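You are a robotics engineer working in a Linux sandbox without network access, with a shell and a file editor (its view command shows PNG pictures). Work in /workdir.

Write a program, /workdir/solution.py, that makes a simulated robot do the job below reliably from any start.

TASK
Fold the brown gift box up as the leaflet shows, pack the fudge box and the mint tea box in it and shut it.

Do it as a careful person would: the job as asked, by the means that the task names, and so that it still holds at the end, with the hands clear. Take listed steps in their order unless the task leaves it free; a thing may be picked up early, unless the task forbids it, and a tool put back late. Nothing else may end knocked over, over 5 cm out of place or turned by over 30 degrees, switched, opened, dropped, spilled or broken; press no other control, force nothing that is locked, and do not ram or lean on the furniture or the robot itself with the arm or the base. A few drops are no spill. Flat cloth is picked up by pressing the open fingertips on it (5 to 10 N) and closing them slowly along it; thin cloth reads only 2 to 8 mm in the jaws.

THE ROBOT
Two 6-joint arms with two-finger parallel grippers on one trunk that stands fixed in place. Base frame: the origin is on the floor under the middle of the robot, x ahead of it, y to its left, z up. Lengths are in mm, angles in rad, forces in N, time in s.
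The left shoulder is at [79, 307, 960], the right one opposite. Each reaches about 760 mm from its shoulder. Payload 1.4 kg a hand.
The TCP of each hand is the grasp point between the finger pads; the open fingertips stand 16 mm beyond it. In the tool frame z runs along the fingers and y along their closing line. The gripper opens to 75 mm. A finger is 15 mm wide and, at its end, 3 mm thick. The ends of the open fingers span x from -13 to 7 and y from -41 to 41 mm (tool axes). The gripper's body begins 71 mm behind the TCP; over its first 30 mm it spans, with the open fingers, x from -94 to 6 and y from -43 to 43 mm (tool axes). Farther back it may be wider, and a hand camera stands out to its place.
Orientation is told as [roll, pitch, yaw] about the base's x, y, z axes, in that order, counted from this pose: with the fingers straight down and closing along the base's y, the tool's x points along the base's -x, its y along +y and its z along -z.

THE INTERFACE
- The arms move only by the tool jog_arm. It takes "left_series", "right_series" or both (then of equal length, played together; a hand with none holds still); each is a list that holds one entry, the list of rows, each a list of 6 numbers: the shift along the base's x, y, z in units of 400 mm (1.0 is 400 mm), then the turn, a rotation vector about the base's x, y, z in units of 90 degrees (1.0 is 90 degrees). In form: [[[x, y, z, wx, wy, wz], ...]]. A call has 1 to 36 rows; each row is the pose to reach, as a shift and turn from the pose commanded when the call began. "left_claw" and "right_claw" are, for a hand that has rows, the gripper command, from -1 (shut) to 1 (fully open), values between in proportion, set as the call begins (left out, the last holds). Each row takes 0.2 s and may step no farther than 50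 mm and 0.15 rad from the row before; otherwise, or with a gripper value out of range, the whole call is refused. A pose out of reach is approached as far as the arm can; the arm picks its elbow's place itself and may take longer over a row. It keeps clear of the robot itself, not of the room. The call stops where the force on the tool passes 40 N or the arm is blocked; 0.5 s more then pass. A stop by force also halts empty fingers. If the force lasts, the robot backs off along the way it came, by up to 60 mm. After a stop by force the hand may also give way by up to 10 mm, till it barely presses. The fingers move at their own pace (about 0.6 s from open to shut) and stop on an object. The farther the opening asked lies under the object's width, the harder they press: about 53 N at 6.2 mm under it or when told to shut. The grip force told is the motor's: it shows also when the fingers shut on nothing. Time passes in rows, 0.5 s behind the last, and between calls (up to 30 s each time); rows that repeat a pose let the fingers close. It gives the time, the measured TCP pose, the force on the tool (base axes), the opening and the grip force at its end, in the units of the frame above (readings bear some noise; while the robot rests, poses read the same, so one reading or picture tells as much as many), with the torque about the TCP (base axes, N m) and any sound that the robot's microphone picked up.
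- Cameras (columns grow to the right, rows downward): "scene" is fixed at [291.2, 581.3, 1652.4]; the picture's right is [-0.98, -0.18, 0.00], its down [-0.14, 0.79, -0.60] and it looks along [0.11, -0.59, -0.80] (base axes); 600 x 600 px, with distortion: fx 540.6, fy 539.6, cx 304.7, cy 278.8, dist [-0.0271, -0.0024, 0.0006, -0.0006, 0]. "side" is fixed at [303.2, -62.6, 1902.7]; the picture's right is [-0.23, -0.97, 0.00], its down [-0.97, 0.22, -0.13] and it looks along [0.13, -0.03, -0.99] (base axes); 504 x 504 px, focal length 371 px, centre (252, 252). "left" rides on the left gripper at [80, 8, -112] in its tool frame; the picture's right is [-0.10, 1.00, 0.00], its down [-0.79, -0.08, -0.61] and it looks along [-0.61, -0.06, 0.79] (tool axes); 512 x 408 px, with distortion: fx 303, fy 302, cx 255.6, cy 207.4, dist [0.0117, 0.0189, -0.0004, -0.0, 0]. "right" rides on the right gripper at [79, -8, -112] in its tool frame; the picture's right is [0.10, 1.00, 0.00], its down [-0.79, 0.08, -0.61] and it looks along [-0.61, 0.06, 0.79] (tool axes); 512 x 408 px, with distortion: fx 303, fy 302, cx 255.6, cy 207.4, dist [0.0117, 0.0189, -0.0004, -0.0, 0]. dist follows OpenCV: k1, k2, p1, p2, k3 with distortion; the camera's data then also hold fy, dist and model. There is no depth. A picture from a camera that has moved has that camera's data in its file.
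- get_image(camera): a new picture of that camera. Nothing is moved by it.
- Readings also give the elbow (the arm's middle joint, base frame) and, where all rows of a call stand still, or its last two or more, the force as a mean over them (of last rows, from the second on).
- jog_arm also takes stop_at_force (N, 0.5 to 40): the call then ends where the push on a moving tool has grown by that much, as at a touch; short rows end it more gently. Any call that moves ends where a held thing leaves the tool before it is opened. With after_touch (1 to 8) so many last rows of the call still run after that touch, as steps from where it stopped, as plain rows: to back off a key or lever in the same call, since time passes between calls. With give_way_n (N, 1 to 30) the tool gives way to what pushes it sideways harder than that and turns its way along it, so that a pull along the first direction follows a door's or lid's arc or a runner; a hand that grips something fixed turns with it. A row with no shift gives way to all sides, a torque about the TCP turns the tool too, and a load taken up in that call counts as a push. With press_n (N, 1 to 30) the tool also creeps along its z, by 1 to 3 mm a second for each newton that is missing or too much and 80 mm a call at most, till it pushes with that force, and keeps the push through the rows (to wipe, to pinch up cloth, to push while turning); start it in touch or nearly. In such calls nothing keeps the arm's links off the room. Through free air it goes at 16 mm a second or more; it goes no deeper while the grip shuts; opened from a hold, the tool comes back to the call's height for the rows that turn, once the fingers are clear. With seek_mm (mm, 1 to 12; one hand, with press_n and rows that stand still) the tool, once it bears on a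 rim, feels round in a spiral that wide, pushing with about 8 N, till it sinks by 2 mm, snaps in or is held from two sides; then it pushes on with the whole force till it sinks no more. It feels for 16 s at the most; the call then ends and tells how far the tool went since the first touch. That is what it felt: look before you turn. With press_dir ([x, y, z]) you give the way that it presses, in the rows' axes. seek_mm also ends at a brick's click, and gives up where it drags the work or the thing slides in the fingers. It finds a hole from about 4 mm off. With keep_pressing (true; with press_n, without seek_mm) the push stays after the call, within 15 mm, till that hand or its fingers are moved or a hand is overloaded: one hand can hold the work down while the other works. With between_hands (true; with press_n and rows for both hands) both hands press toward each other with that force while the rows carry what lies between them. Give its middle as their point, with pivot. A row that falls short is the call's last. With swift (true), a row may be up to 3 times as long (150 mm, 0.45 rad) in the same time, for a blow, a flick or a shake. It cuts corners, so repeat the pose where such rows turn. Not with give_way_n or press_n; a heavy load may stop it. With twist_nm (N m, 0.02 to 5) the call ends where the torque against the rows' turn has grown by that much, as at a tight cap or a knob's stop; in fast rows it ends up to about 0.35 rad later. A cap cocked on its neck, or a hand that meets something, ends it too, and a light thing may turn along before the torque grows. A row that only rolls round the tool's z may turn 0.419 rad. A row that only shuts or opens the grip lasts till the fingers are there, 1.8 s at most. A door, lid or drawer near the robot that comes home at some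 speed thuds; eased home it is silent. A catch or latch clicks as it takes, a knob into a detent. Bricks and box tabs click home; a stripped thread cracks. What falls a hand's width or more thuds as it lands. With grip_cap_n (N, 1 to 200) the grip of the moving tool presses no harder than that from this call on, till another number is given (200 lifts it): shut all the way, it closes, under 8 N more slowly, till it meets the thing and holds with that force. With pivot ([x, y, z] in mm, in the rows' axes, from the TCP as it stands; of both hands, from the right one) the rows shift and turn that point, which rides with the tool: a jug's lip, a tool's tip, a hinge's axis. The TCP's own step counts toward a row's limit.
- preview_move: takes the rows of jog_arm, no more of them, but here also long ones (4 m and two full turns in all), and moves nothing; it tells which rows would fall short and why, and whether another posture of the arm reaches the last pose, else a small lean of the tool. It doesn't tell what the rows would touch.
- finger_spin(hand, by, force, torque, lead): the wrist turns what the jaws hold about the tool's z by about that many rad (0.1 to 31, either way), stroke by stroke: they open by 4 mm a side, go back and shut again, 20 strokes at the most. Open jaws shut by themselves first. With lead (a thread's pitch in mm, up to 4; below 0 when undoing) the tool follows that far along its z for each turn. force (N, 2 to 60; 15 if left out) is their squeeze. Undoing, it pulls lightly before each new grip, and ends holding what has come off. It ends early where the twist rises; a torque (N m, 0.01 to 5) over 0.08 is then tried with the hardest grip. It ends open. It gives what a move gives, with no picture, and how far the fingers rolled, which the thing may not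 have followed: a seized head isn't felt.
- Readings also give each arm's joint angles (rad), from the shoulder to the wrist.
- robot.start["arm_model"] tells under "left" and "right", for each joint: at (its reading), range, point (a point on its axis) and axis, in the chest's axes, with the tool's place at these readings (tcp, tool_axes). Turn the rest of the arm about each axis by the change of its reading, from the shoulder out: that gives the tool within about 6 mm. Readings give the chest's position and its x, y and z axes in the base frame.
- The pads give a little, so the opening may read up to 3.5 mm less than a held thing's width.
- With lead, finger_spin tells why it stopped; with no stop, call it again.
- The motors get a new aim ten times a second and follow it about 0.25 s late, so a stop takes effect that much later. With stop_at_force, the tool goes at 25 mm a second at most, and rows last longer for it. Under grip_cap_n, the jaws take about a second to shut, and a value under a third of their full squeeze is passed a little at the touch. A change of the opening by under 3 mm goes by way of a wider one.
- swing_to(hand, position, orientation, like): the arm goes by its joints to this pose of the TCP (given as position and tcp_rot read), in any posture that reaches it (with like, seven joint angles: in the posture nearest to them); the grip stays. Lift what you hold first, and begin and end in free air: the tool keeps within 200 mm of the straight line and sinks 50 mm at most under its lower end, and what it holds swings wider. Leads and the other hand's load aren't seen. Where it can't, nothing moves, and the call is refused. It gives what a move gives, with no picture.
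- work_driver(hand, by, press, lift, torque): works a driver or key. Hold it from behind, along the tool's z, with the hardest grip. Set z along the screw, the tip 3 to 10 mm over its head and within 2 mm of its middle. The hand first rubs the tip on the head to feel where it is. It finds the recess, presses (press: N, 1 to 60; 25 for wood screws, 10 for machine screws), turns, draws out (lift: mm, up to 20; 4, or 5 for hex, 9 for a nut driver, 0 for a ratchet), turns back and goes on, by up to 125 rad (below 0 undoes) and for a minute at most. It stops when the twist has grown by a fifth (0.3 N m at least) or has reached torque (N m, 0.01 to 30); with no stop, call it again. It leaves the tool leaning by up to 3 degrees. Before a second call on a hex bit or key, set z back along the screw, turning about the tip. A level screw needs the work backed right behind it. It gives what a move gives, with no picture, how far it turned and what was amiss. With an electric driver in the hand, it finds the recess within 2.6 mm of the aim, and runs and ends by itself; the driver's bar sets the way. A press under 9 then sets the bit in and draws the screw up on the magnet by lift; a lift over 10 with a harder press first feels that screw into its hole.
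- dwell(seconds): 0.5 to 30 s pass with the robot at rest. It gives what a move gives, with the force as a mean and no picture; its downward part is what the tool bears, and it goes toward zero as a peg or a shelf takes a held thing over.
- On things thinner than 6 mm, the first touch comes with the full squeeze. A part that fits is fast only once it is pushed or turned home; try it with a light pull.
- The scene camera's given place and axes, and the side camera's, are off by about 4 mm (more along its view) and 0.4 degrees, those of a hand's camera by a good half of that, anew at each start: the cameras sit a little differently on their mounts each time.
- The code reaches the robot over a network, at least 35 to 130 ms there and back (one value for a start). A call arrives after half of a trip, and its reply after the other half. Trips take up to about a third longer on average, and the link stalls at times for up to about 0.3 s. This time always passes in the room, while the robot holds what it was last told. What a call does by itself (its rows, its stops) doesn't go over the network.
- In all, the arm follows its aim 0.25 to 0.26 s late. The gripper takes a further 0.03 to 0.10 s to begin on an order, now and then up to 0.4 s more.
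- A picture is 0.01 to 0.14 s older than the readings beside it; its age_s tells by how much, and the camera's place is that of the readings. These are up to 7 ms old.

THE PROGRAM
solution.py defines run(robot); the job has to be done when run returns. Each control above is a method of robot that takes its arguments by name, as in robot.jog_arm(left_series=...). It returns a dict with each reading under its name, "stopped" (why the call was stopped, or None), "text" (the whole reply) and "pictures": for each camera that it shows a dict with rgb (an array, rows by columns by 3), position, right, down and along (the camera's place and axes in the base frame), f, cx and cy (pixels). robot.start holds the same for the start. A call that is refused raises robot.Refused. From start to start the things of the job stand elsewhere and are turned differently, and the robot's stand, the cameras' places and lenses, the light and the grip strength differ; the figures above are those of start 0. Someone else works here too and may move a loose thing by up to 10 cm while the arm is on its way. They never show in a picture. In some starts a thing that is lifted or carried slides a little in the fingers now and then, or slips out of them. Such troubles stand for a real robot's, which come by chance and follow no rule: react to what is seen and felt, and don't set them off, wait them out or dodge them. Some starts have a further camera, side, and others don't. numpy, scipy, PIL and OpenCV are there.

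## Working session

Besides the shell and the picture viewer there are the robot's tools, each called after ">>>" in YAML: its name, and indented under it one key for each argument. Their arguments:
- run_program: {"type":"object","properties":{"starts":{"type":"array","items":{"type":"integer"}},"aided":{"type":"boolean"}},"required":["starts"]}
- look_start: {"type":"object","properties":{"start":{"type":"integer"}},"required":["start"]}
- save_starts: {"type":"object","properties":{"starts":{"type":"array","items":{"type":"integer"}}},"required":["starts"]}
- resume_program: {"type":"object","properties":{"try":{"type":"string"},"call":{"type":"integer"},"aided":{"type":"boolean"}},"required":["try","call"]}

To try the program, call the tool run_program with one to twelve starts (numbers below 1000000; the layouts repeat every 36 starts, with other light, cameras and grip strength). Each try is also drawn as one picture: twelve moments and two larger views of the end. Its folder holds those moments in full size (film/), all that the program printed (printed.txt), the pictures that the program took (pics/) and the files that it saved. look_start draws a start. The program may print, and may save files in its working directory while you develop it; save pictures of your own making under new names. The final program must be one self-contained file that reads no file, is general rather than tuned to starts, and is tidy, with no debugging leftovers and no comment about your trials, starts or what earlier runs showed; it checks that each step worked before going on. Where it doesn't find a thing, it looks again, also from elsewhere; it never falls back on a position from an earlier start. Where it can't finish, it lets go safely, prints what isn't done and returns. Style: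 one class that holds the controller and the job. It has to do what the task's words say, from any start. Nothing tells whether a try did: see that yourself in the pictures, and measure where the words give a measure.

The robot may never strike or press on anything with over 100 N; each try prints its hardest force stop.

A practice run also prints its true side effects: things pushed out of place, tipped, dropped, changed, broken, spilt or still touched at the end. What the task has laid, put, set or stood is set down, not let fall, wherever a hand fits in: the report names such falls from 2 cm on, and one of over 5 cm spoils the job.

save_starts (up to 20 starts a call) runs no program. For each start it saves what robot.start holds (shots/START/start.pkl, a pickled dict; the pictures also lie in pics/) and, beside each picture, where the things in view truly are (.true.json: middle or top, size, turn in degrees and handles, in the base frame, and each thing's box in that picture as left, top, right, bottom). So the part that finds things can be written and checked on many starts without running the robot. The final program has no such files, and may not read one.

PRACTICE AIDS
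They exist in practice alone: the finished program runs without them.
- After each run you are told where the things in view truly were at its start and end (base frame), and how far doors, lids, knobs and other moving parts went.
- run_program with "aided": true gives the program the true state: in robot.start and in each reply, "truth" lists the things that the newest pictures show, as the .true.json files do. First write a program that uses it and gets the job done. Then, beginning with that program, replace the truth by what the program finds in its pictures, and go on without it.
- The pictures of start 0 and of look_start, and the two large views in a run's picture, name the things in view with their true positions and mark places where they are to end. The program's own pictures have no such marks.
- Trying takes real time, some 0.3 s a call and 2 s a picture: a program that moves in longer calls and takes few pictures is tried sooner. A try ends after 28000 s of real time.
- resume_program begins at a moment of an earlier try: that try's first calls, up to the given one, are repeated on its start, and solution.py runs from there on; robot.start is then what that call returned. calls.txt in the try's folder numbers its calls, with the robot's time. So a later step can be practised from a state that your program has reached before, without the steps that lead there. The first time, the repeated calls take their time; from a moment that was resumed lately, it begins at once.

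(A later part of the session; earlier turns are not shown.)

>>> run_program:
  starts: [65,69,57,66,38,59,36,37,39,41]
  aided: true

```text
start 65: the program ran to its end; ended at 1069 s after 682 calls; force stops 0; side effects: none; picture: runs/085_start65/film.png
truly, at the start (base frame, mm): brown gift box middle [352.0, -81.0, 741.0], turned -57.0 degrees; fudge box middle [542.0, 251.0, 750.0], turned -148.0 degrees; brown gift box inside top [355.0, -78.0, 743.0], turned -57.0 degrees; mint tea box middle [304.0, -405.0, 750.0], turned 85.0 degrees; brown gift box left back ear middle [361.0, 79.0, 741.0], turned to 0.0 degrees (shut 90.0, open 0.0); brown gift box right front ear middle [343.0, -240.0, 741.0], turned to -0.0 degrees (shut 90.0, open 0.0); brown gift box left wall top middle [258.0, 63.0, 741.0], turned to 0.0 degrees (shut 90.0, open 0.0); brown gift box left outer wall middle [277.0, 33.0, 741.0], turned to 0.0 degrees (shut 90.0, open 0.0); brown gift box right outer wall middle [427.0, -194.0, 741.0], turned to 0.0 degrees (shut 90.0, open 0.0); brown gift box left inner wall middle [238.0, 93.0, 741.0], turned to 0.0 degrees (shut 90.0, open 0.0); brown gift box front wall middle [272.0, -133.0, 741.0], turned to 0.0 degrees (shut 90.0, open 0.0); brown gift box right wall top middle [447.0, -224.0, 741.0], turned to 0.0 degrees (shut 90.0, open 0.0); brown gift box left lid wing middle [449.0, 122.0, 741.0], turned to 0.0 degrees (shut 90.0, open 0.0); brown gift box right inner wall middle [466.0, -254.0, 741.0], turned to 0.0 degrees (shut 90.0, open 0.0); brown gift box back wall middle [433.0, -27.0, 741.0], turned to -0.0 degrees (shut 90.0, open 0.0); brown gift box right back ear middle [502.0, -136.0, 741.0],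 turned to 0.0 degrees (shut 90.0, open 0.0)
truly, at the end (base frame, mm): brown gift box left wall top middle [407.0, 101.0, 807.0], turned to 77.6 degrees (shut 90.0, open 0.0); brown gift box right wall top middle [408.0, -100.0, 807.0], turned to 77.3 degrees (shut 90.0, open 0.0); brown gift box left outer wall middle [407.0, 104.0, 774.0], turned to 89.7 degrees (shut 90.0, open 0.0); brown gift box left front ear middle [370.0, 100.0, 774.0], turned to 89.6 degrees (shut 90.0, open 0.0); brown gift box right outer wall middle [408.0, -103.0, 774.0], turned to 89.7 degrees (shut 90.0, open 0.0); brown gift box right front ear middle [371.0, -100.0, 774.0], turned to 89.6 degrees (shut 90.0, open 0.0); brown gift box left inner wall middle [407.0, 97.0, 776.0], turned to 101.6 degrees (shut 90.0, open 0.0); brown gift box right inner wall middle [408.0, -96.0, 776.0], turned to 101.9 degrees (shut 90.0, open 0.0); brown gift box right lid wing middle [411.0, -92.0, 780.0], turned to 89.1 degrees (shut 90.0, open 0.0); box leaflet middle [692.0, -392.0, 873.0], turned -102.0 degrees; brown gift box lid middle [410.0, 0.0, 804.0], turned to 93.3 degrees (shut 90.0, open 0.0); brown gift box tuck flap middle [347.0, 0.0, 773.0], turned to 86.0 degrees (shut 90.0, open 0.0); brown gift box front wall middle [342.0, 0.0, 774.0], turned to 86.9 degrees (shut 90.0, open 0.0); brown gift box back wall middle [472.0, 1.0, 774.0], turned to 88.8 degrees (shut 90.0, open 0.0)
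truly, parts that move: brown gift box left back ear turns from 90 (shut) to 0 (open) degrees: 0 at the start, -15.6 to 149 on the way, 89.6 at the end; brown gift box right front ear turns from 90 (shut) to 0 (open) degrees: -0 at the start, -25 to 160.1 on the way, 89.6 at the end; brown gift box left wall top turns from 90 (shut) to 0 (open) degrees: 0 at the start, -1.1 to 80.6 on the way, 77.6 at the end; brown gift box left outer wall turns from 90 (shut) to 0 (open) degrees: 0 at the start, -0.1 to 90.6 on the way, 89.7 at the end; brown gift box right outer wall turns from 90 (shut) to 0 (open) degrees: 0 at the start, -0.2 to 90.7 on the way, 89.7 at the end; brown gift box left inner wall turns from 90 (shut) to 0 (open) degrees: 0 at the start, 0 to 134.4 on the way, 101.6 at the end; brown gift box front wall turns from 90 (shut) to 0 (open) degrees: 0 at the start, 0 to 145.5 on the way, 86.9 at the end; brown gift box right wall top turns from 90 (shut) to 0 (open) degrees: 0 at the start, -1.2 to 80.5 on the way, 77.3 at the end
[16 #547 press_shut<shut_lid: the arms stopped: stopped in row 1 (left hand): the held thing left the tool; the commande] [16 #575 check_card<hold_lid<raise_lid: the right hand has no card between its fingers] DONE

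start 69: the program ran to its end; ended at 824 s after 524 calls; force stops 0; side effects: none; picture: runs/085_start69/film.png
truly, at the start (base frame, mm): brown gift box middle [278.0, 63.0, 741.0], turned -80.0 degrees; fudge box middle [557.0, 383.0, 750.0], turned -105.0 degrees; brown gift box inside top [282.0, 64.0, 743.0], turned -80.0 degrees; mint tea box middle [454.0, -134.0, 750.0], turned -167.0 degrees; brown gift box right inner wall middle [314.0, -141.0, 741.0], turned to 0.0 degrees (shut 90.0, open 0.0); brown gift box left inner wall middle [243.0, 267.0, 741.0], turned to 0.0 degrees (shut 90.0, open 0.0); brown gift box left wall top middle [249.0, 232.0, 741.0], turned to 0.0 degrees (shut 90.0, open 0.0); brown gift box right wall top middle [308.0, -106.0, 741.0], turned to 0.0 degrees (shut 90.0, open 0.0); brown gift box left outer wall middle [255.0, 197.0, 741.0], turned to 0.0 degrees (shut 90.0, open 0.0); brown gift box right outer wall middle [302.0, -71.0, 741.0], turned to 0.0 degrees (shut 90.0, open 0.0); brown gift box right front ear middle [207.0, -80.0, 741.0], turned to -0.0 degrees (shut 90.0, open 0.0); brown gift box left back ear middle [350.0, 206.0, 741.0], turned to 0.0 degrees (shut 90.0, open 0.0); brown gift box left front ear middle [162.0, 174.0, 741.0], turned to -0.0 degrees (shut 90.0, open 0.0); brown gift box right back ear middle [394.0, -47.0, 741.0], turned to 0.0 degrees (shut 90.0, open 0.0); brown gift box left lid wing middle [448.0, 211.0, 741.0], turned to 0.0 degrees (shut 90.0, open 0.0); box leaflet middle [708.0, -265.0, 873.0], turned -90.0 degrees
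truly, at the end (base frame, mm): brown gift box middle [384.0, 14.0, 741.0], turned -93.0 degrees; brown gift box left wall top middle [390.0, 114.0, 807.0], turned to 79.7 degrees (shut 90.0, open 0.0); brown gift box left outer wall middle [391.0, 117.0, 774.0], turned to 89.7 degrees (shut 90.0, open 0.0); brown gift box right wall top middle [379.0, -86.0, 807.0], turned to 78.7 degrees (shut 90.0, open 0.0); brown gift box left lid wing middle [390.0, 106.0, 780.0], turned to 90.7 degrees (shut 90.0, open 0.0); brown gift box right outer wall middle [378.0, -89.0, 774.0], turned to 89.7 degrees (shut 90.0, open 0.0); brown gift box right inner wall middle [379.0, -82.0, 776.0], turned to 100.6 degrees (shut 90.0, open 0.0); box leaflet middle [708.0, -265.0, 873.0], turned -90.0 degrees; brown gift box lid middle [385.0, 14.0, 804.0], turned to 90.9 degrees (shut 90.0, open 0.0); brown gift box front wall middle [320.0, 18.0, 774.0], turned to 89.2 degrees (shut 90.0, open 0.0); brown gift box back wall middle [448.0, 10.0, 774.0], turned to 91.2 degrees (shut 90.0, open 0.0)
truly, parts that move: brown gift box right inner wall turns from 90 (shut) to 0 (open) degrees: 0 at the start, 0 to 135 on the way, 100.6 at the end; brown gift box left inner wall turns from 90 (shut) to 0 (open) degrees: 0 at the start, 0 to 136.8 on the way, 99.3 at the end; brown gift box left wall top turns from 90 (shut) to 0 (open) degrees: 0 at the start, 0 to 81.2 on the way, 79.7 at the end; brown gift box right wall top turns from 90 (shut) to 0 (open) degrees: 0 at the start, -1.2 to 80.6 on the way, 78.7 at the end; brown gift box left outer wall turns from 90 (shut) to 0 (open) degrees: 0 at the start, -0.2 to 90.5 on the way, 89.7 at the end; brown gift box right outer wall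 turns from 90 (shut) to 0 (open) degrees: 0 at the start, -0.1 to 90.8 on the way, 89.7 at the end; brown gift box right front ear turns from 90 (shut) to 0 (open) degrees: -0 at the start, -25.9 to 160.1 on the way, 89.6 at the end; brown gift box left back ear turns from 90 (shut) to 0 (open) degrees: 0 at the start, -15.9 to 156.6 on the way, 89.6 at the end
DONE

start 57: the program ran to its end; ended at 887 s after 566 calls; force stops 0; side effects: none; picture: runs/085_start57/film.png
truly, at the start (base frame, mm): brown gift box middle [328.0, 11.0, 741.0], turned -106.0 degrees; fudge box middle [410.0, 326.0, 750.0], turned 150.0 degrees; brown gift box inside top [332.0, 10.0, 743.0], turned -106.0 degrees; mint tea box middle [344.0, -316.0, 750.0], turned -92.0 degrees; brown gift box right outer wall middle [290.0, -120.0, 741.0], turned to 0.0 degrees (shut 90.0, open 0.0); brown gift box right wall top middle [280.0, -154.0, 741.0], turned to 0.0 degrees (shut 90.0, open 0.0); brown gift box right back ear middle [384.0, -139.0, 741.0], turned to 0.0 degrees (shut 90.0, open 0.0); brown gift box right inner wall middle [270.0, -188.0, 741.0], turned to 0.0 degrees (shut 90.0, open 0.0); brown gift box right front ear middle [201.0, -86.0, 741.0], turned to -0.0 degrees (shut 90.0, open 0.0); brown gift box front wall middle [236.0, 38.0, 741.0], turned to 0.0 degrees (shut 90.0, open 0.0); brown gift box left front ear middle [272.0, 161.0, 741.0], turned to -0.0 degrees (shut 90.0, open 0.0); brown gift box back wall middle [421.0, -16.0, 741.0], turned to -0.0 degrees (shut 90.0, open 0.0); brown gift box left outer wall middle [366.0, 141.0, 741.0], turned to 0.0 degrees (shut 90.0, open 0.0); brown gift box right lid wing middle [481.0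, -155.0, 741.0], turned to 0.0 degrees (shut 90.0, open 0.0); brown gift box left wall top middle [376.0, 176.0, 741.0], turned to 0.0 degrees (shut 90.0, open 0.0); brown gift box left inner wall middle [386.0, 210.0, 741.0], turned to 0.0 degrees (shut 90.0, open 0.0)
truly, at the end (base frame, mm): brown gift box middle [406.0, 1.0, 741.0], turned -92.0 degrees; mint tea box middle [396.0, -33.0, 753.0], turned -7.0 degrees; brown gift box right wall top middle [404.0, -99.0, 807.0], turned to 89.9 degrees (shut 90.0, open 0.0); brown gift box left wall top middle [409.0, 102.0, 807.0], turned to 78.8 degrees (shut 90.0, open 0.0); brown gift box right outer wall middle [404.0, -102.0, 774.0], turned to 89.6 degrees (shut 90.0, open 0.0); brown gift box right lid wing middle [400.0, -91.0, 790.0], turned to 88.9 degrees (shut 90.0, open 0.0); box leaflet middle [651.0, -406.0, 873.0], turned -95.0 degrees; brown gift box left outer wall middle [409.0, 105.0, 774.0], turned to 89.7 degrees (shut 90.0, open 0.0); brown gift box right front ear middle [367.0, -98.0, 774.0], turned to 89.6 degrees (shut 90.0, open 0.0); brown gift box left lid wing middle [405.0, 94.0, 790.0], turned to 89.9 degrees (shut 90.0, open 0.0); brown gift box lid middle [407.0, 1.0, 814.0], turned to 81.7 degrees (shut 90.0, open 0.0); brown gift box tuck flap middle [345.0, 3.0, 793.0], turned to 96.0 degrees (shut 90.0, open 0.0); brown gift box front wall middle [341.0, 3.0, 774.0], turned to 87.0 degrees (shut 90.0, open 0.0); brown gift box back wall middle [470.0, 0.0, 774.0], turned to 91.2 degrees (shut 90.0, open 0.0)
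truly, parts that move: brown gift box right outer wall turns from 90 (shut) to 0 (open) degrees: 0 at the start, -0.1 to 90.7 on the way, 89.6 at the end; brown gift box right wall top turns from 90 (shut) to 0 (open) degrees: 0 at the start, -1.1 to 92 on the way, 89.9 at the end; brown gift box right back ear turns from 90 (shut) to 0 (open) degrees: 0 at the start, -8.4 to 147.7 on the way, 89.6 at the end; brown gift box right inner wall turns from 90 (shut) to 0 (open) degrees: 0 at the start, 0 to 135.4 on the way, 89.5 at the end; brown gift box right front ear turns from 90 (shut) to 0 (open) degrees: -0 at the start, -27 to 158.6 on the way, 89.6 at the end; brown gift box front wall turns from 90 (shut) to 0 (open) degrees: 0 at the start, 0 to 146.2 on the way, 87 at the end; brown gift box left front ear turns from 90 (shut) to 0 (open) degrees: -0 at the start, -27 to 160.7 on the way, 89.6 at the end; brown gift box back wall turns from 90 (shut) to 0 (open) degrees: -0 at the start, -0.1 to 145.1 on the way, 91.2 at the end
DONE

start 66: the program ran to its end; ended at 828 s after 516 calls; force stops 0; side effects: none; picture: runs/085_start66/film.png
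truly, at the start (base frame, mm): brown gift box middle [356.0, -26.0, 741.0], turned -47.0 degrees; fudge box middle [542.0, 283.0, 750.0], turned -53.0 degrees; brown gift box inside top [359.0, -23.0, 743.0], turned -47.0 degrees; mint tea box middle [316.0, -291.0, 750.0], turned 172.0 degrees; brown gift box front wall middle [285.0, -91.0, 741.0], turned to 0.0 degrees (shut 90.0, open 0.0); brown gift box right front ear middle [373.0, -185.0, 741.0], turned to -0.0 degrees (shut 90.0, open 0.0); brown gift box right outer wall middle [448.0, -126.0, 741.0], turned to 0.0 degrees (shut 90.0, open 0.0); brown gift box right wall top middle [473.0, -152.0, 741.0], turned to 0.0 degrees (shut 90.0, open 0.0); brown gift box left front ear middle [199.0, 5.0, 741.0], turned to -0.0 degrees (shut 90.0, open 0.0); brown gift box right inner wall middle [496.0, -178.0, 741.0], turned to 0.0 degrees (shut 90.0, open 0.0); brown gift box left outer wall middle [264.0, 74.0, 741.0], turned to 0.0 degrees (shut 90.0, open 0.0); brown gift box back wall middle [427.0, 40.0, 741.0], turned to -0.0 degrees (shut 90.0, open 0.0); brown gift box right back ear middle [513.0, -56.0, 741.0], turned to 0.0 degrees (shut 90.0, open 0.0); brown gift box left wall top middle [240.0, 101.0, 741.0], turned to 0.0 degrees (shut 90.0, open 0.0); brown gift box left lid wing middle [419.0, 190.0, 741.0], turned to 0.0 degrees (shut 90.0, open 0.0); brown gift box left back ear middle [339.0, 133.0, 741.0], turned to 0.0 degrees (shut 90.0, open 0.0)
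truly, at the end (base frame, mm): brown gift box middle [393.0, 6.0, 741.0], turned -93.0 degrees; brown gift box left wall top middle [399.0, 106.0, 807.0], turned to 78.5 degrees (shut 90.0, open 0.0); brown gift box right wall top middle [388.0, -94.0, 807.0], turned to 79.0 degrees (shut 90.0, open 0.0); brown gift box left outer wall middle [399.0, 109.0, 774.0], turned to 89.7 degrees (shut 90.0, open 0.0); brown gift box right outer wall middle [388.0, -97.0, 774.0], turned to 89.7 degrees (shut 90.0, open 0.0); brown gift box right inner wall middle [388.0, -90.0, 776.0], turned to 100.3 degrees (shut 90.0, open 0.0); box leaflet middle [722.0, -382.0, 873.0], turned -96.0 degrees; brown gift box lid middle [394.0, 6.0, 804.0], turned to 90.9 degrees (shut 90.0, open 0.0); brown gift box front wall middle [328.0, 10.0, 774.0], turned to 87.6 degrees (shut 90.0, open 0.0); brown gift box back wall middle [457.0, 2.0, 774.0], turned to 91.2 degrees (shut 90.0, open 0.0)
truly, parts that move: brown gift box front wall turns from 90 (shut) to 0 (open) degrees: 0 at the start, 0 to 144.8 on the way, 87.6 at the end; brown gift box right front ear turns from 90 (shut) to 0 (open) degrees: -0 at the start, -23 to 160.3 on the way, 89.6 at the end; brown gift box right outer wall turns from 90 (shut) to 0 (open) degrees: 0 at the start, -0.2 to 90.8 on the way, 89.7 at the end; brown gift box right wall top turns from 90 (shut) to 0 (open) degrees: 0 at the start, 0 to 80.9 on the way, 79 at the end; brown gift box left front ear turns from 90 (shut) to 0 (open) degrees: -0 at the start, -23 to 160 on the way, 89.6 at the end; brown gift box right inner wall turns from 90 (shut) to 0 (open) degrees: 0 at the start, -0.1 to 131.6 on the way, 100.3 at the end; brown gift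 box left outer wall turns from 90 (shut) to 0 (open) degrees: 0 at the start, -0.2 to 90.5 on the way, 89.7 at the end; brown gift box back wall turns from 90 (shut) to 0 (open) degrees: -0 at the start, -0.1 to 144.6 on the way, 91.2 at the end
DONE

start 38: the program ran to its end; ended at 846 s after 556 calls; force stops 1, the hardest at 40 N; side effects: none; picture: runs/085_start38/film.png
truly, at the start (base frame, mm): brown gift box middle [289.0, 25.0, 741.0], turned -86.0 degrees; fudge box middle [356.0, 313.0, 750.0], turned 157.0 degrees; brown gift box inside top [293.0, 25.0, 743.0], turned -86.0 degrees; mint tea box middle [397.0, -330.0, 750.0], turned -53.0 degrees; brown gift box left outer wall middle [279.0, 160.0, 741.0], turned to 0.0 degrees (shut 90.0, open 0.0); brown gift box left back ear middle [374.0, 160.0, 741.0], turned to 0.0 degrees (shut 90.0, open 0.0); brown gift box left wall top middle [276.0, 196.0, 741.0], turned to 0.0 degrees (shut 90.0, open 0.0); brown gift box left inner wall middle [273.0, 231.0, 741.0], turned to 0.0 degrees (shut 90.0, open 0.0); brown gift box left front ear middle [184.0, 146.0, 741.0], turned to -0.0 degrees (shut 90.0, open 0.0); brown gift box back wall middle [385.0, 32.0, 741.0], turned to -0.0 degrees (shut 90.0, open 0.0); brown gift box right wall top middle [302.0, -147.0, 741.0], turned to 0.0 degrees (shut 90.0, open 0.0); brown gift box right outer wall middle [299.0, -111.0, 741.0], turned to 0.0 degrees (shut 90.0, open 0.0); brown gift box right inner wall middle [304.0, -182.0, 741.0], turned to 0.0 degrees (shut 90.0, open 0.0); brown gift box front wall middle [193.0, 17.0, 741.0], turned to 0.0 degrees (shut 90.0, open 0.0); brown gift box left lid wing middle [472.0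, 155.0, 741.0], turned to 0.0 degrees (shut 90.0, open 0.0); brown gift box right front ear middle [204.0, -111.0, 741.0], turned to -0.0 degrees (shut 90.0, open 0.0)
truly, at the end (base frame, mm): brown gift box middle [402.0, -7.0, 741.0], turned -91.0 degrees; brown gift box right wall top middle [401.0, -107.0, 807.0], turned to 79.6 degrees (shut 90.0, open 0.0); brown gift box left wall top middle [403.0, 93.0, 806.0], turned to 93.1 degrees (shut 90.0, open 0.0); brown gift box right outer wall middle [400.0, -111.0, 774.0], turned to 89.7 degrees (shut 90.0, open 0.0); brown gift box left outer wall middle [403.0, 96.0, 774.0], turned to 89.6 degrees (shut 90.0, open 0.0); brown gift box right inner wall middle [401.0, -103.0, 776.0], turned to 99.6 degrees (shut 90.0, open 0.0); brown gift box right lid wing middle [401.0, -99.0, 780.0], turned to 89.1 degrees (shut 90.0, open 0.0); brown gift box left inner wall middle [402.0, 89.0, 774.0], turned to 86.2 degrees (shut 90.0, open 0.0); brown gift box left lid wing middle [403.0, 85.0, 780.0], turned to 90.2 degrees (shut 90.0, open 0.0); box leaflet middle [700.0, -357.0, 873.0], turned -91.0 degrees; brown gift box lid middle [402.0, -7.0, 804.0], turned to 90.9 degrees (shut 90.0, open 0.0); brown gift box tuck flap middle [340.0, -6.0, 773.0], turned to 88.6 degrees (shut 90.0, open 0.0); brown gift box front wall middle [336.0, -6.0, 774.0], turned to 86.9 degrees (shut 90.0, open 0.0); brown gift box back wall middle [465.0, -8.0, 774.0], turned to 91.2 degrees (shut 90.0, open 0.0)
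truly, parts that move: brown gift box left outer wall turns from 90 (shut) to 0 (open) degrees: 0 at the start, -0.2 to 90.5 on the way, 89.6 at the end; brown gift box left back ear turns from 90 (shut) to 0 (open) degrees: 0 at the start, -15 to 153.2 on the way, 89.6 at the end; brown gift box left wall top turns from 90 (shut) to 0 (open) degrees: 0 at the start, -0.4 to 94.2 on the way, 93.1 at the end; brown gift box left inner wall turns from 90 (shut) to 0 (open) degrees: 0 at the start, 0 to 134.6 on the way, 86.2 at the end; brown gift box left front ear turns from 90 (shut) to 0 (open) degrees: -0 at the start, -25.4 to 161 on the way, 89.6 at the end; brown gift box back wall turns from 90 (shut) to 0 (open) degrees: -0 at the start, -0.1 to 144.5 on the way, 91.2 at the end; brown gift box right wall top turns from 90 (shut) to 0 (open) degrees: 0 at the start, -1.2 to 81.3 on the way, 79.6 at the end; brown gift box right outer wall turns from 90 (shut) to 0 (open) degrees: 0 at the start, -0.1 to 90.7 on the way, 89.7 at the end
DONE

start 59: the program ran to its end; ended at 858 s after 521 calls; force stops 0; side effects: none; picture: runs/085_start59/film.png
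truly, at the start (base frame, mm): brown gift box middle [462.0, 1.0, 741.0], turned -90.0 degrees; fudge box middle [680.0, 230.0, 750.0], turned -62.0 degrees; brown gift box inside top [466.0, 1.0, 743.0], turned -90.0 degrees; mint tea box middle [552.0, -319.0, 750.0], turned 64.0 degrees; brown gift box right inner wall middle [460.0, -206.0, 741.0], turned to 0.0 degrees (shut 90.0, open 0.0); brown gift box right front ear middle [365.0, -127.0, 741.0], turned to -0.0 degrees (shut 90.0, open 0.0); brown gift box left inner wall middle [463.0, 208.0, 741.0], turned to 0.0 degrees (shut 90.0, open 0.0); brown gift box right wall top middle [460.0, -171.0, 741.0], turned to 0.0 degrees (shut 90.0, open 0.0); brown gift box left front ear middle [367.0, 131.0, 741.0], turned to -0.0 degrees (shut 90.0, open 0.0); brown gift box left wall top middle [463.0, 173.0, 741.0], turned to 0.0 degrees (shut 90.0, open 0.0); brown gift box right outer wall middle [460.0, -135.0, 741.0], turned to 0.0 degrees (shut 90.0, open 0.0)
truly, at the end (base frame, mm): brown gift box middle [401.0, -8.0, 741.0], turned -94.0 degrees; brown gift box right wall top middle [395.0, -108.0, 807.0], turned to 78.9 degrees (shut 90.0, open 0.0); brown gift box left wall top middle [408.0, 92.0, 806.0], turned to 90.9 degrees (shut 90.0, open 0.0); brown gift box right outer wall middle [395.0, -111.0, 774.0], turned to 89.7 degrees (shut 90.0, open 0.0); brown gift box right front ear middle [357.0, -106.0, 775.0], turned to 89.6 degrees (shut 90.0, open 0.0); brown gift box right inner wall middle [395.0, -104.0, 776.0], turned to 100.3 degrees (shut 90.0, open 0.0); brown gift box left front ear middle [370.0, 94.0, 775.0], turned to 89.6 degrees (shut 90.0, open 0.0); brown gift box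 left outer wall middle [408.0, 95.0, 774.0], turned to 89.6 degrees (shut 90.0, open 0.0); brown gift box left inner wall middle [407.0, 88.0, 774.0], turned to 88.5 degrees (shut 90.0, open 0.0); brown gift box left lid wing middle [407.0, 84.0, 780.0], turned to 89.1 degrees (shut 90.0, open 0.0); brown gift box lid middle [402.0, -8.0, 804.0], turned to 90.9 degrees (shut 90.0, open 0.0); brown gift box tuck flap middle [340.0, -4.0, 773.0], turned to 88.6 degrees (shut 90.0, open 0.0); brown gift box front wall middle [335.0, -4.0, 774.0], turned to 85.5 degrees (shut 90.0, open 0.0); brown gift box back wall middle [465.0, -12.0, 774.0], turned to 91.2 degrees (shut 90.0, open 0.0); box leaflet middle [804.0, -321.0, 873.0], turned -92.0 degrees
truly, parts that move: brown gift box right inner wall turns from 90 (shut) to 0 (open) degrees: 0 at the start, 0 to 132.3 on the way, 100.3 at the end; brown gift box right front ear turns from 90 (shut) to 0 (open) degrees: -0 at the start, -25.3 to 159.9 on the way, 89.6 at the end; brown gift box left inner wall turns from 90 (shut) to 0 (open) degrees: 0 at the start, 0 to 131.7 on the way, 88.5 at the end; brown gift box right wall top turns from 90 (shut) to 0 (open) degrees: 0 at the start, -0.1 to 80.9 on the way, 78.9 at the end; brown gift box left front ear turns from 90 (shut) to 0 (open) degrees: -0 at the start, -25.3 to 160.6 on the way, 89.6 at the end; brown gift box left wall top turns from 90 (shut) to 0 (open) degrees: 0 at the start, -1.3 to 94.6 on the way, 90.9 at the end; brown gift box right outer wall turns from 90 (shut) to 0 (open) degrees: 0 at the start, -0.2 to 90.8 on the way, 89.7 at the end; brown gift box left outer wall turns from 90 (shut) to 0 (open) degrees: 0 at the start, -0.1 to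 90.5 on the way, 89.6 at the end
DONE

start 36: the program ran to its end; ended at 834 s after 516 calls; force stops 0; side effects: none; picture: runs/085_start36/film.png
truly, at the start (base frame, mm): brown gift box middle [412.0, -100.0, 741.0], turned -86.0 degrees; fudge box middle [576.0, 158.0, 750.0], turned 102.0 degrees; brown gift box inside top [416.0, -99.0, 743.0], turned -86.0 degrees; mint tea box middle [464.0, -472.0, 750.0], turned 11.0 degrees; brown gift box left inner wall middle [398.0, 107.0, 741.0], turned to 0.0 degrees (shut 90.0, open 0.0); brown gift box right inner wall middle [426.0, -306.0, 741.0], turned to 0.0 degrees (shut 90.0, open 0.0); brown gift box left wall top middle [400.0, 72.0, 741.0], turned to 0.0 degrees (shut 90.0, open 0.0); brown gift box right wall top middle [423.0, -271.0, 741.0], turned to 0.0 degrees (shut 90.0, open 0.0); brown gift box right front ear middle [325.0, -234.0, 741.0], turned to -0.0 degrees (shut 90.0, open 0.0); brown gift box left front ear middle [308.0, 22.0, 741.0], turned to -0.0 degrees (shut 90.0, open 0.0); brown gift box left outer wall middle [403.0, 36.0, 741.0], turned to 0.0 degrees (shut 90.0, open 0.0); brown gift box right outer wall middle [421.0, -235.0, 741.0], turned to 0.0 degrees (shut 90.0, open 0.0)
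truly, at the end (base frame, mm): brown gift box middle [407.0, 1.0, 741.0], turned -89.0 degrees; brown gift box right wall top middle [409.0, -99.0, 807.0], turned to 78.7 degrees (shut 90.0, open 0.0); brown gift box left wall top middle [406.0, 101.0, 807.0], turned to 78.8 degrees (shut 90.0, open 0.0); brown gift box right outer wall middle [409.0, -102.0, 774.0], turned to 89.7 degrees (shut 90.0, open 0.0); brown gift box right inner wall middle [408.0, -95.0, 776.0], turned to 100.6 degrees (shut 90.0, open 0.0); brown gift box right lid wing middle [408.0, -91.0, 780.0], turned to 89.2 degrees (shut 90.0, open 0.0); brown gift box left outer wall middle [406.0, 105.0, 774.0], turned to 89.7 degrees (shut 90.0, open 0.0); brown gift box left inner wall middle [406.0, 98.0, 776.0], turned to 100.4 degrees (shut 90.0, open 0.0); brown gift box lid middle [408.0, 1.0, 804.0], turned to 90.9 degrees (shut 90.0, open 0.0); brown gift box front wall middle [343.0, 1.0, 774.0], turned to 89.1 degrees (shut 90.0, open 0.0); box leaflet middle [739.0, -442.0, 873.0], turned -107.0 degrees; brown gift box back wall middle [471.0, 2.0, 774.0], turned to 91.2 degrees (shut 90.0, open 0.0)
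truly, parts that move: brown gift box left inner wall turns from 90 (shut) to 0 (open) degrees: 0 at the start, 0 to 132.6 on the way, 100.4 at the end; brown gift box right inner wall turns from 90 (shut) to 0 (open) degrees: 0 at the start, 0 to 133.8 on the way, 100.6 at the end; brown gift box left wall top turns from 90 (shut) to 0 (open) degrees: 0 at the start, -0.1 to 80.2 on the way, 78.8 at the end; brown gift box right wall top turns from 90 (shut) to 0 (open) degrees: 0 at the start, -0.3 to 80.4 on the way, 78.7 at the end; brown gift box right front ear turns from 90 (shut) to 0 (open) degrees: -0 at the start, -23.1 to 157.5 on the way, 89.6 at the end; brown gift box left front ear turns from 90 (shut) to 0 (open) degrees: -0 at the start, -23.1 to 161 on the way, 89.6 at the end; brown gift box left outer wall turns from 90 (shut) to 0 (open) degrees: 0 at the start, -0.2 to 90.5 on the way, 89.7 at the end; brown gift box right outer wall turns from 90 (shut) to 0 (open) degrees: 0 at the start, -0.2 to 90.9 on the way, 89.7 at the end
DONE

start 37: the program ran to its end; ended at 721 s after 458 calls; force stops 2, the hardest at 40 N; side effects: none; picture: runs/085_start37/film.png
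truly, at the start (base frame, mm): brown gift box middle [330.0, -16.0, 741.0], turned -78.0 degrees; fudge box middle [536.0, 290.0, 750.0], turned -54.0 degrees; brown gift box inside top [334.0, -15.0, 743.0], turned -78.0 degrees; mint tea box middle [236.0, -504.0, 750.0], turned 99.0 degrees; brown gift box right inner wall middle [373.0, -218.0, 741.0], turned to 0.0 degrees (shut 90.0, open 0.0); brown gift box right wall top middle [365.0, -184.0, 741.0], turned to 0.0 degrees (shut 90.0, open 0.0); brown gift box right outer wall middle [358.0, -149.0, 741.0], turned to 0.0 degrees (shut 90.0, open 0.0); brown gift box right front ear middle [263.0, -161.0, 741.0], turned to -0.0 degrees (shut 90.0, open 0.0); brown gift box right back ear middle [450.0, -122.0, 741.0], turned to 0.0 degrees (shut 90.0, open 0.0); brown gift box front wall middle [236.0, -36.0, 741.0], turned to 0.0 degrees (shut 90.0, open 0.0); brown gift box left inner wall middle [287.0, 187.0, 741.0], turned to 0.0 degrees (shut 90.0, open 0.0); brown gift box back wall middle [424.0, 4.0, 741.0], turned to -0.0 degrees (shut 90.0, open 0.0); brown gift box right lid wing middle [542.0, -90.0, 741.0], turned to 0.0 degrees (shut 90.0, open 0.0); brown gift box left wall top middle [294.0, 153.0, 741.0], turned to 0.0 degrees (shut 90.0, open 0.0); brown gift box left outer wall middle [302.0, 117.0, 741.0], turned to 0.0 degrees (shut 90.0, open 0.0); box leaflet middle [639.0, -415.0, 873.0], turned -95.0 degrees
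truly, at the end (base frame, mm): brown gift box middle [430.0, 11.0, 741.0], turned -93.0 degrees; fudge box middle [440.0, 50.0, 753.0], turned -3.0 degrees; brown gift box inside top [434.0, 11.0, 743.0], turned -93.0 degrees; mint tea box middle [236.0, -504.0, 750.0], turned 99.0 degrees; brown gift box left lid wing middle [512.0, 123.0, 870.0], turned to 0.0 degrees (shut 90.0, open 0.0); brown gift box left wall top middle [436.0, 111.0, 806.0], turned to 90.7 degrees (shut 90.0, open 0.0); brown gift box left outer wall middle [436.0, 115.0, 774.0], turned to 89.6 degrees (shut 90.0, open 0.0); brown gift box left back ear middle [474.0, 109.0, 775.0], turned to 89.5 degrees (shut 90.0, open 0.0); brown gift box tuck flap middle [512.0, 6.0, 959.0], turned to 0.0 degrees (shut 90.0, open 0.0); brown gift box lid middle [504.0, 7.0, 869.0], turned to -0.3 degrees (shut 90.0, open 0.0); brown gift box front wall middle [367.0, 15.0, 774.0], turned to 90.6 degrees (shut 90.0, open 0.0); brown gift box back wall middle [497.0, 7.0, 774.0], turned to 85.4 degrees (shut 90.0, open 0.0); brown gift box right outer wall middle [424.0, -92.0, 774.0], turned to 89.6 degrees (shut 90.0, open 0.0); brown gift box right wall top middle [424.0, -89.0, 807.0], turned to 90.1 degrees (shut 90.0, open 0.0); box leaflet middle [639.0, -415.0, 873.0], turned -95.0 degrees; brown gift box right inner wall middle [424.0, -85.0, 774.0], turned to 89.2 degrees (shut 90.0, open 0.0)
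truly, parts that move: brown gift box right inner wall turns from 90 (shut) to 0 (open) degrees: 0 at the start, 0 to 135.9 on the way, 89.2 at the end; brown gift box right wall top turns from 90 (shut) to 0 (open) degrees: 0 at the start, -0.4 to 91.4 on the way, 90.1 at the end; brown gift box right outer wall turns from 90 (shut) to 0 (open) degrees: 0 at the start, -0.2 to 90.9 on the way, 89.6 at the end; brown gift box right front ear turns from 90 (shut) to 0 (open) degrees: -0 at the start, -18.9 to 163.5 on the way, 89.6 at the end; brown gift box right back ear turns from 90 (shut) to 0 (open) degrees: 0 at the start, -7.8 to 149.1 on the way, 89.5 at the end; brown gift box front wall turns from 90 (shut) to 0 (open) degrees: 0 at the start, 0 to 143.3 on the way, 90.6 at the end; brown gift box left inner wall turns from 90 (shut) to 0 (open) degrees: 0 at the start, 0 to 132.4 on the way, 88.6 at the end; brown gift box back wall turns from 90 (shut) to 0 (open) degrees: -0 at the start, -0.1 to 144.9 on the way, 85.4 at the end
[13 #404 pick<pack<pack_item: the arms stopped: out of reach] [13 #418 pick<pack<pack_item: the arms stopped: out of reach] [13 #432 pick<pack<pack_item: the arms stopped: out of reach] [13 #446 pick<pack<pack_item: the arms stopped: out of reach] [13 #458 pick<pack<pack_item: the arms stopped: out of reach] DIED SystemError('enough')

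start 39: the program ran to its end; ended at 892 s after 549 calls; force stops 0; side effects: none; picture: runs/085_start39/film.png
truly, at the start (base frame, mm): brown gift box middle [298.0, 146.0, 741.0], turned -105.0 degrees; fudge box middle [479.0, 410.0, 750.0], turned -79.0 degrees; brown gift box inside top [302.0, 145.0, 743.0], turned -105.0 degrees; mint tea box middle [450.0, -286.0, 750.0], turned 29.0 degrees; brown gift box left outer wall middle [333.0, 277.0, 741.0], turned to 0.0 degrees (shut 90.0, open 0.0); brown gift box left wall top middle [343.0, 312.0, 741.0], turned to 0.0 degrees (shut 90.0, open 0.0); brown gift box left front ear middle [240.0, 295.0, 741.0], turned to -0.0 degrees (shut 90.0, open 0.0); brown gift box left inner wall middle [352.0, 346.0, 741.0], turned to 0.0 degrees (shut 90.0, open 0.0); brown gift box left back ear middle [424.0, 245.0, 741.0], turned to 0.0 degrees (shut 90.0, open 0.0); brown gift box front wall middle [205.0, 171.0, 741.0], turned to 0.0 degrees (shut 90.0, open 0.0); brown gift box back wall middle [391.0, 121.0, 741.0], turned to -0.0 degrees (shut 90.0, open 0.0); brown gift box left lid wing middle [514.0, 208.0, 741.0], turned to 0.0 degrees (shut 90.0, open 0.0); brown gift box lid middle [483.0, 96.0, 741.0], turned to -0.0 degrees (shut 90.0, open 0.0); brown gift box right outer wall middle [263.0, 15.0, 741.0], turned to 0.0 degrees (shut 90.0, open 0.0); brown gift box right front ear middle [173.0, 47.0, 741.0], turned to -0.0 degrees (shut 90.0, open 0.0); brown gift box right back ear middle [356.0, -3.0, 741.0], turned to 0.0 degrees (shut 90.0, open 0.0)
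truly, at the end (base frame, mm): brown gift box middle [410.0, 4.0, 741.0], turned -91.0 degrees; brown gift box right wall top middle [407.0, -96.0, 807.0], turned to 78.4 degrees (shut 90.0, open 0.0); brown gift box left wall top middle [412.0, 104.0, 807.0], turned to 79.0 degrees (shut 90.0, open 0.0); brown gift box right outer wall middle [407.0, -99.0, 774.0], turned to 89.7 degrees (shut 90.0, open 0.0); brown gift box left outer wall middle [412.0, 108.0, 774.0], turned to 89.7 degrees (shut 90.0, open 0.0); brown gift box right front ear middle [370.0, -95.0, 774.0], turned to 89.6 degrees (shut 90.0, open 0.0); brown gift box right inner wall middle [407.0, -92.0, 776.0], turned to 100.9 degrees (shut 90.0, open 0.0); brown gift box left inner wall middle [412.0, 101.0, 776.0], turned to 100.3 degrees (shut 90.0, open 0.0); brown gift box left lid wing middle [412.0, 96.0, 780.0], turned to 91.3 degrees (shut 90.0, open 0.0); box leaflet middle [673.0, -223.0, 873.0], turned -90.0 degrees; brown gift box lid middle [410.0, 4.0, 804.0], turned to 90.9 degrees (shut 90.0, open 0.0); brown gift box front wall middle [344.0, 6.0, 774.0], turned to 86.9 degrees (shut 90.0, open 0.0); brown gift box tuck flap middle [348.0, 6.0, 773.0], turned to 88.6 degrees (shut 90.0, open 0.0); brown gift box back wall middle [473.0, 3.0, 774.0], turned to 91.2 degrees (shut 90.0, open 0.0)
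truly, parts that move: brown gift box left outer wall turns from 90 (shut) to 0 (open) degrees: 0 at the start, -0.2 to 90.5 on the way, 89.7 at the end; brown gift box left wall top turns from 90 (shut) to 0 (open) degrees: 0 at the start, -0.3 to 80.5 on the way, 79 at the end; brown gift box left front ear turns from 90 (shut) to 0 (open) degrees: -0 at the start, -23.5 to 161 on the way, 89.6 at the end; brown gift box left inner wall turns from 90 (shut) to 0 (open) degrees: 0 at the start, 0 to 131.4 on the way, 100.3 at the end; brown gift box left back ear turns from 90 (shut) to 0 (open) degrees: 0 at the start, -16.3 to 154.6 on the way, 89.6 at the end; brown gift box front wall turns from 90 (shut) to 0 (open) degrees: 0 at the start, 0 to 145 on the way, 86.9 at the end; brown gift box back wall turns from 90 (shut) to 0 (open) degrees: -0 at the start, -0.1 to 144.7 on the way, 91.2 at the end; brown gift box left lid wing turns from 90 (shut) to 0 (open) degrees: 0 at the start, -4.1 to 156.1 on the way, 91.3 at the end
DONE

start 41: the program ran to its end; ended at 937 s after 570 calls; force stops 1, the hardest at 40 N; side effects: none; picture: runs/085_start41/film.png
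truly, at the start (base frame, mm): brown gift box middle [458.0, -34.0, 741.0], turned -117.0 degrees; fudge box middle [693.0, 220.0, 750.0], turned -70.0 degrees; brown gift box inside top [462.0, -36.0, 743.0], turned -117.0 degrees; mint tea box middle [481.0, -359.0, 750.0], turned -134.0 degrees; brown gift box right inner wall middle [365.0, -219.0, 741.0], turned to 0.0 degrees (shut 90.0, open 0.0); brown gift box right wall top middle [381.0, -187.0, 741.0], turned to 0.0 degrees (shut 90.0, open 0.0); brown gift box left front ear middle [431.0, 124.0, 741.0], turned to -0.0 degrees (shut 90.0, open 0.0)
truly, at the end (base frame, mm): brown gift box middle [410.0, -10.0, 741.0], turned -88.0 degrees; brown gift box right wall top middle [413.0, -110.0, 807.0], turned to 78.3 degrees (shut 90.0, open 0.0); brown gift box left wall top middle [407.0, 90.0, 807.0], turned to 79.0 degrees (shut 90.0, open 0.0); brown gift box left outer wall middle [407.0, 93.0, 774.0], turned to 89.7 degrees (shut 90.0, open 0.0); brown gift box right outer wall middle [413.0, -114.0, 774.0], turned to 89.7 degrees (shut 90.0, open 0.0); brown gift box left inner wall middle [407.0, 86.0, 776.0], turned to 100.3 degrees (shut 90.0, open 0.0); brown gift box right inner wall middle [413.0, -107.0, 776.0], turned to 100.9 degrees (shut 90.0, open 0.0); brown gift box right lid wing middle [413.0, -103.0, 780.0], turned to 89.1 degrees (shut 90.0, open 0.0); brown gift box lid middle [410.0, -10.0, 804.0], turned to 90.9 degrees (shut 90.0, open 0.0); brown gift box front wall middle [344.0, -12.0, 774.0], turned to 86.3 degrees (shut 90.0, open 0.0); brown gift box tuck flap middle [348.0, -12.0, 773.0], turned to 88.6 degrees (shut 90.0, open 0.0); brown gift box back wall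 middle [473.0, -9.0, 774.0], turned to 91.2 degrees (shut 90.0, open 0.0)
truly, parts that move: brown gift box right inner wall turns from 90 (shut) to 0 (open) degrees: 0 at the start, 0 to 132.7 on the way, 100.9 at the end; brown gift box right wall top turns from 90 (shut) to 0 (open) degrees: 0 at the start, -1.1 to 80.2 on the way, 78.3 at the end; brown gift box left front ear turns from 90 (shut) to 0 (open) degrees: -0 at the start, -24.5 to 165.7 on the way, 89.6 at the end; brown gift box right outer wall turns from 90 (shut) to 0 (open) degrees: 0 at the start, -0.1 to 90.7 on the way, 89.7 at the end; brown gift box right back ear turns from 90 (shut) to 0 (open) degrees: 0 at the start, -12.7 to 139.5 on the way, 89.6 at the end; brown gift box right front ear turns from 90 (shut) to 0 (open) degrees: -0 at the start, -24.5 to 164.5 on the way, 89.6 at the end; brown gift box right lid wing turns from 90 (shut) to 0 (open) degrees: 0 at the start, 0 to 149 on the way, 89.1 at the end; brown gift box left inner wall turns from 90 (shut) to 0 (open) degrees: 0 at the start, 0 to 133.8 on the way, 100.3 at the end
DONE
```

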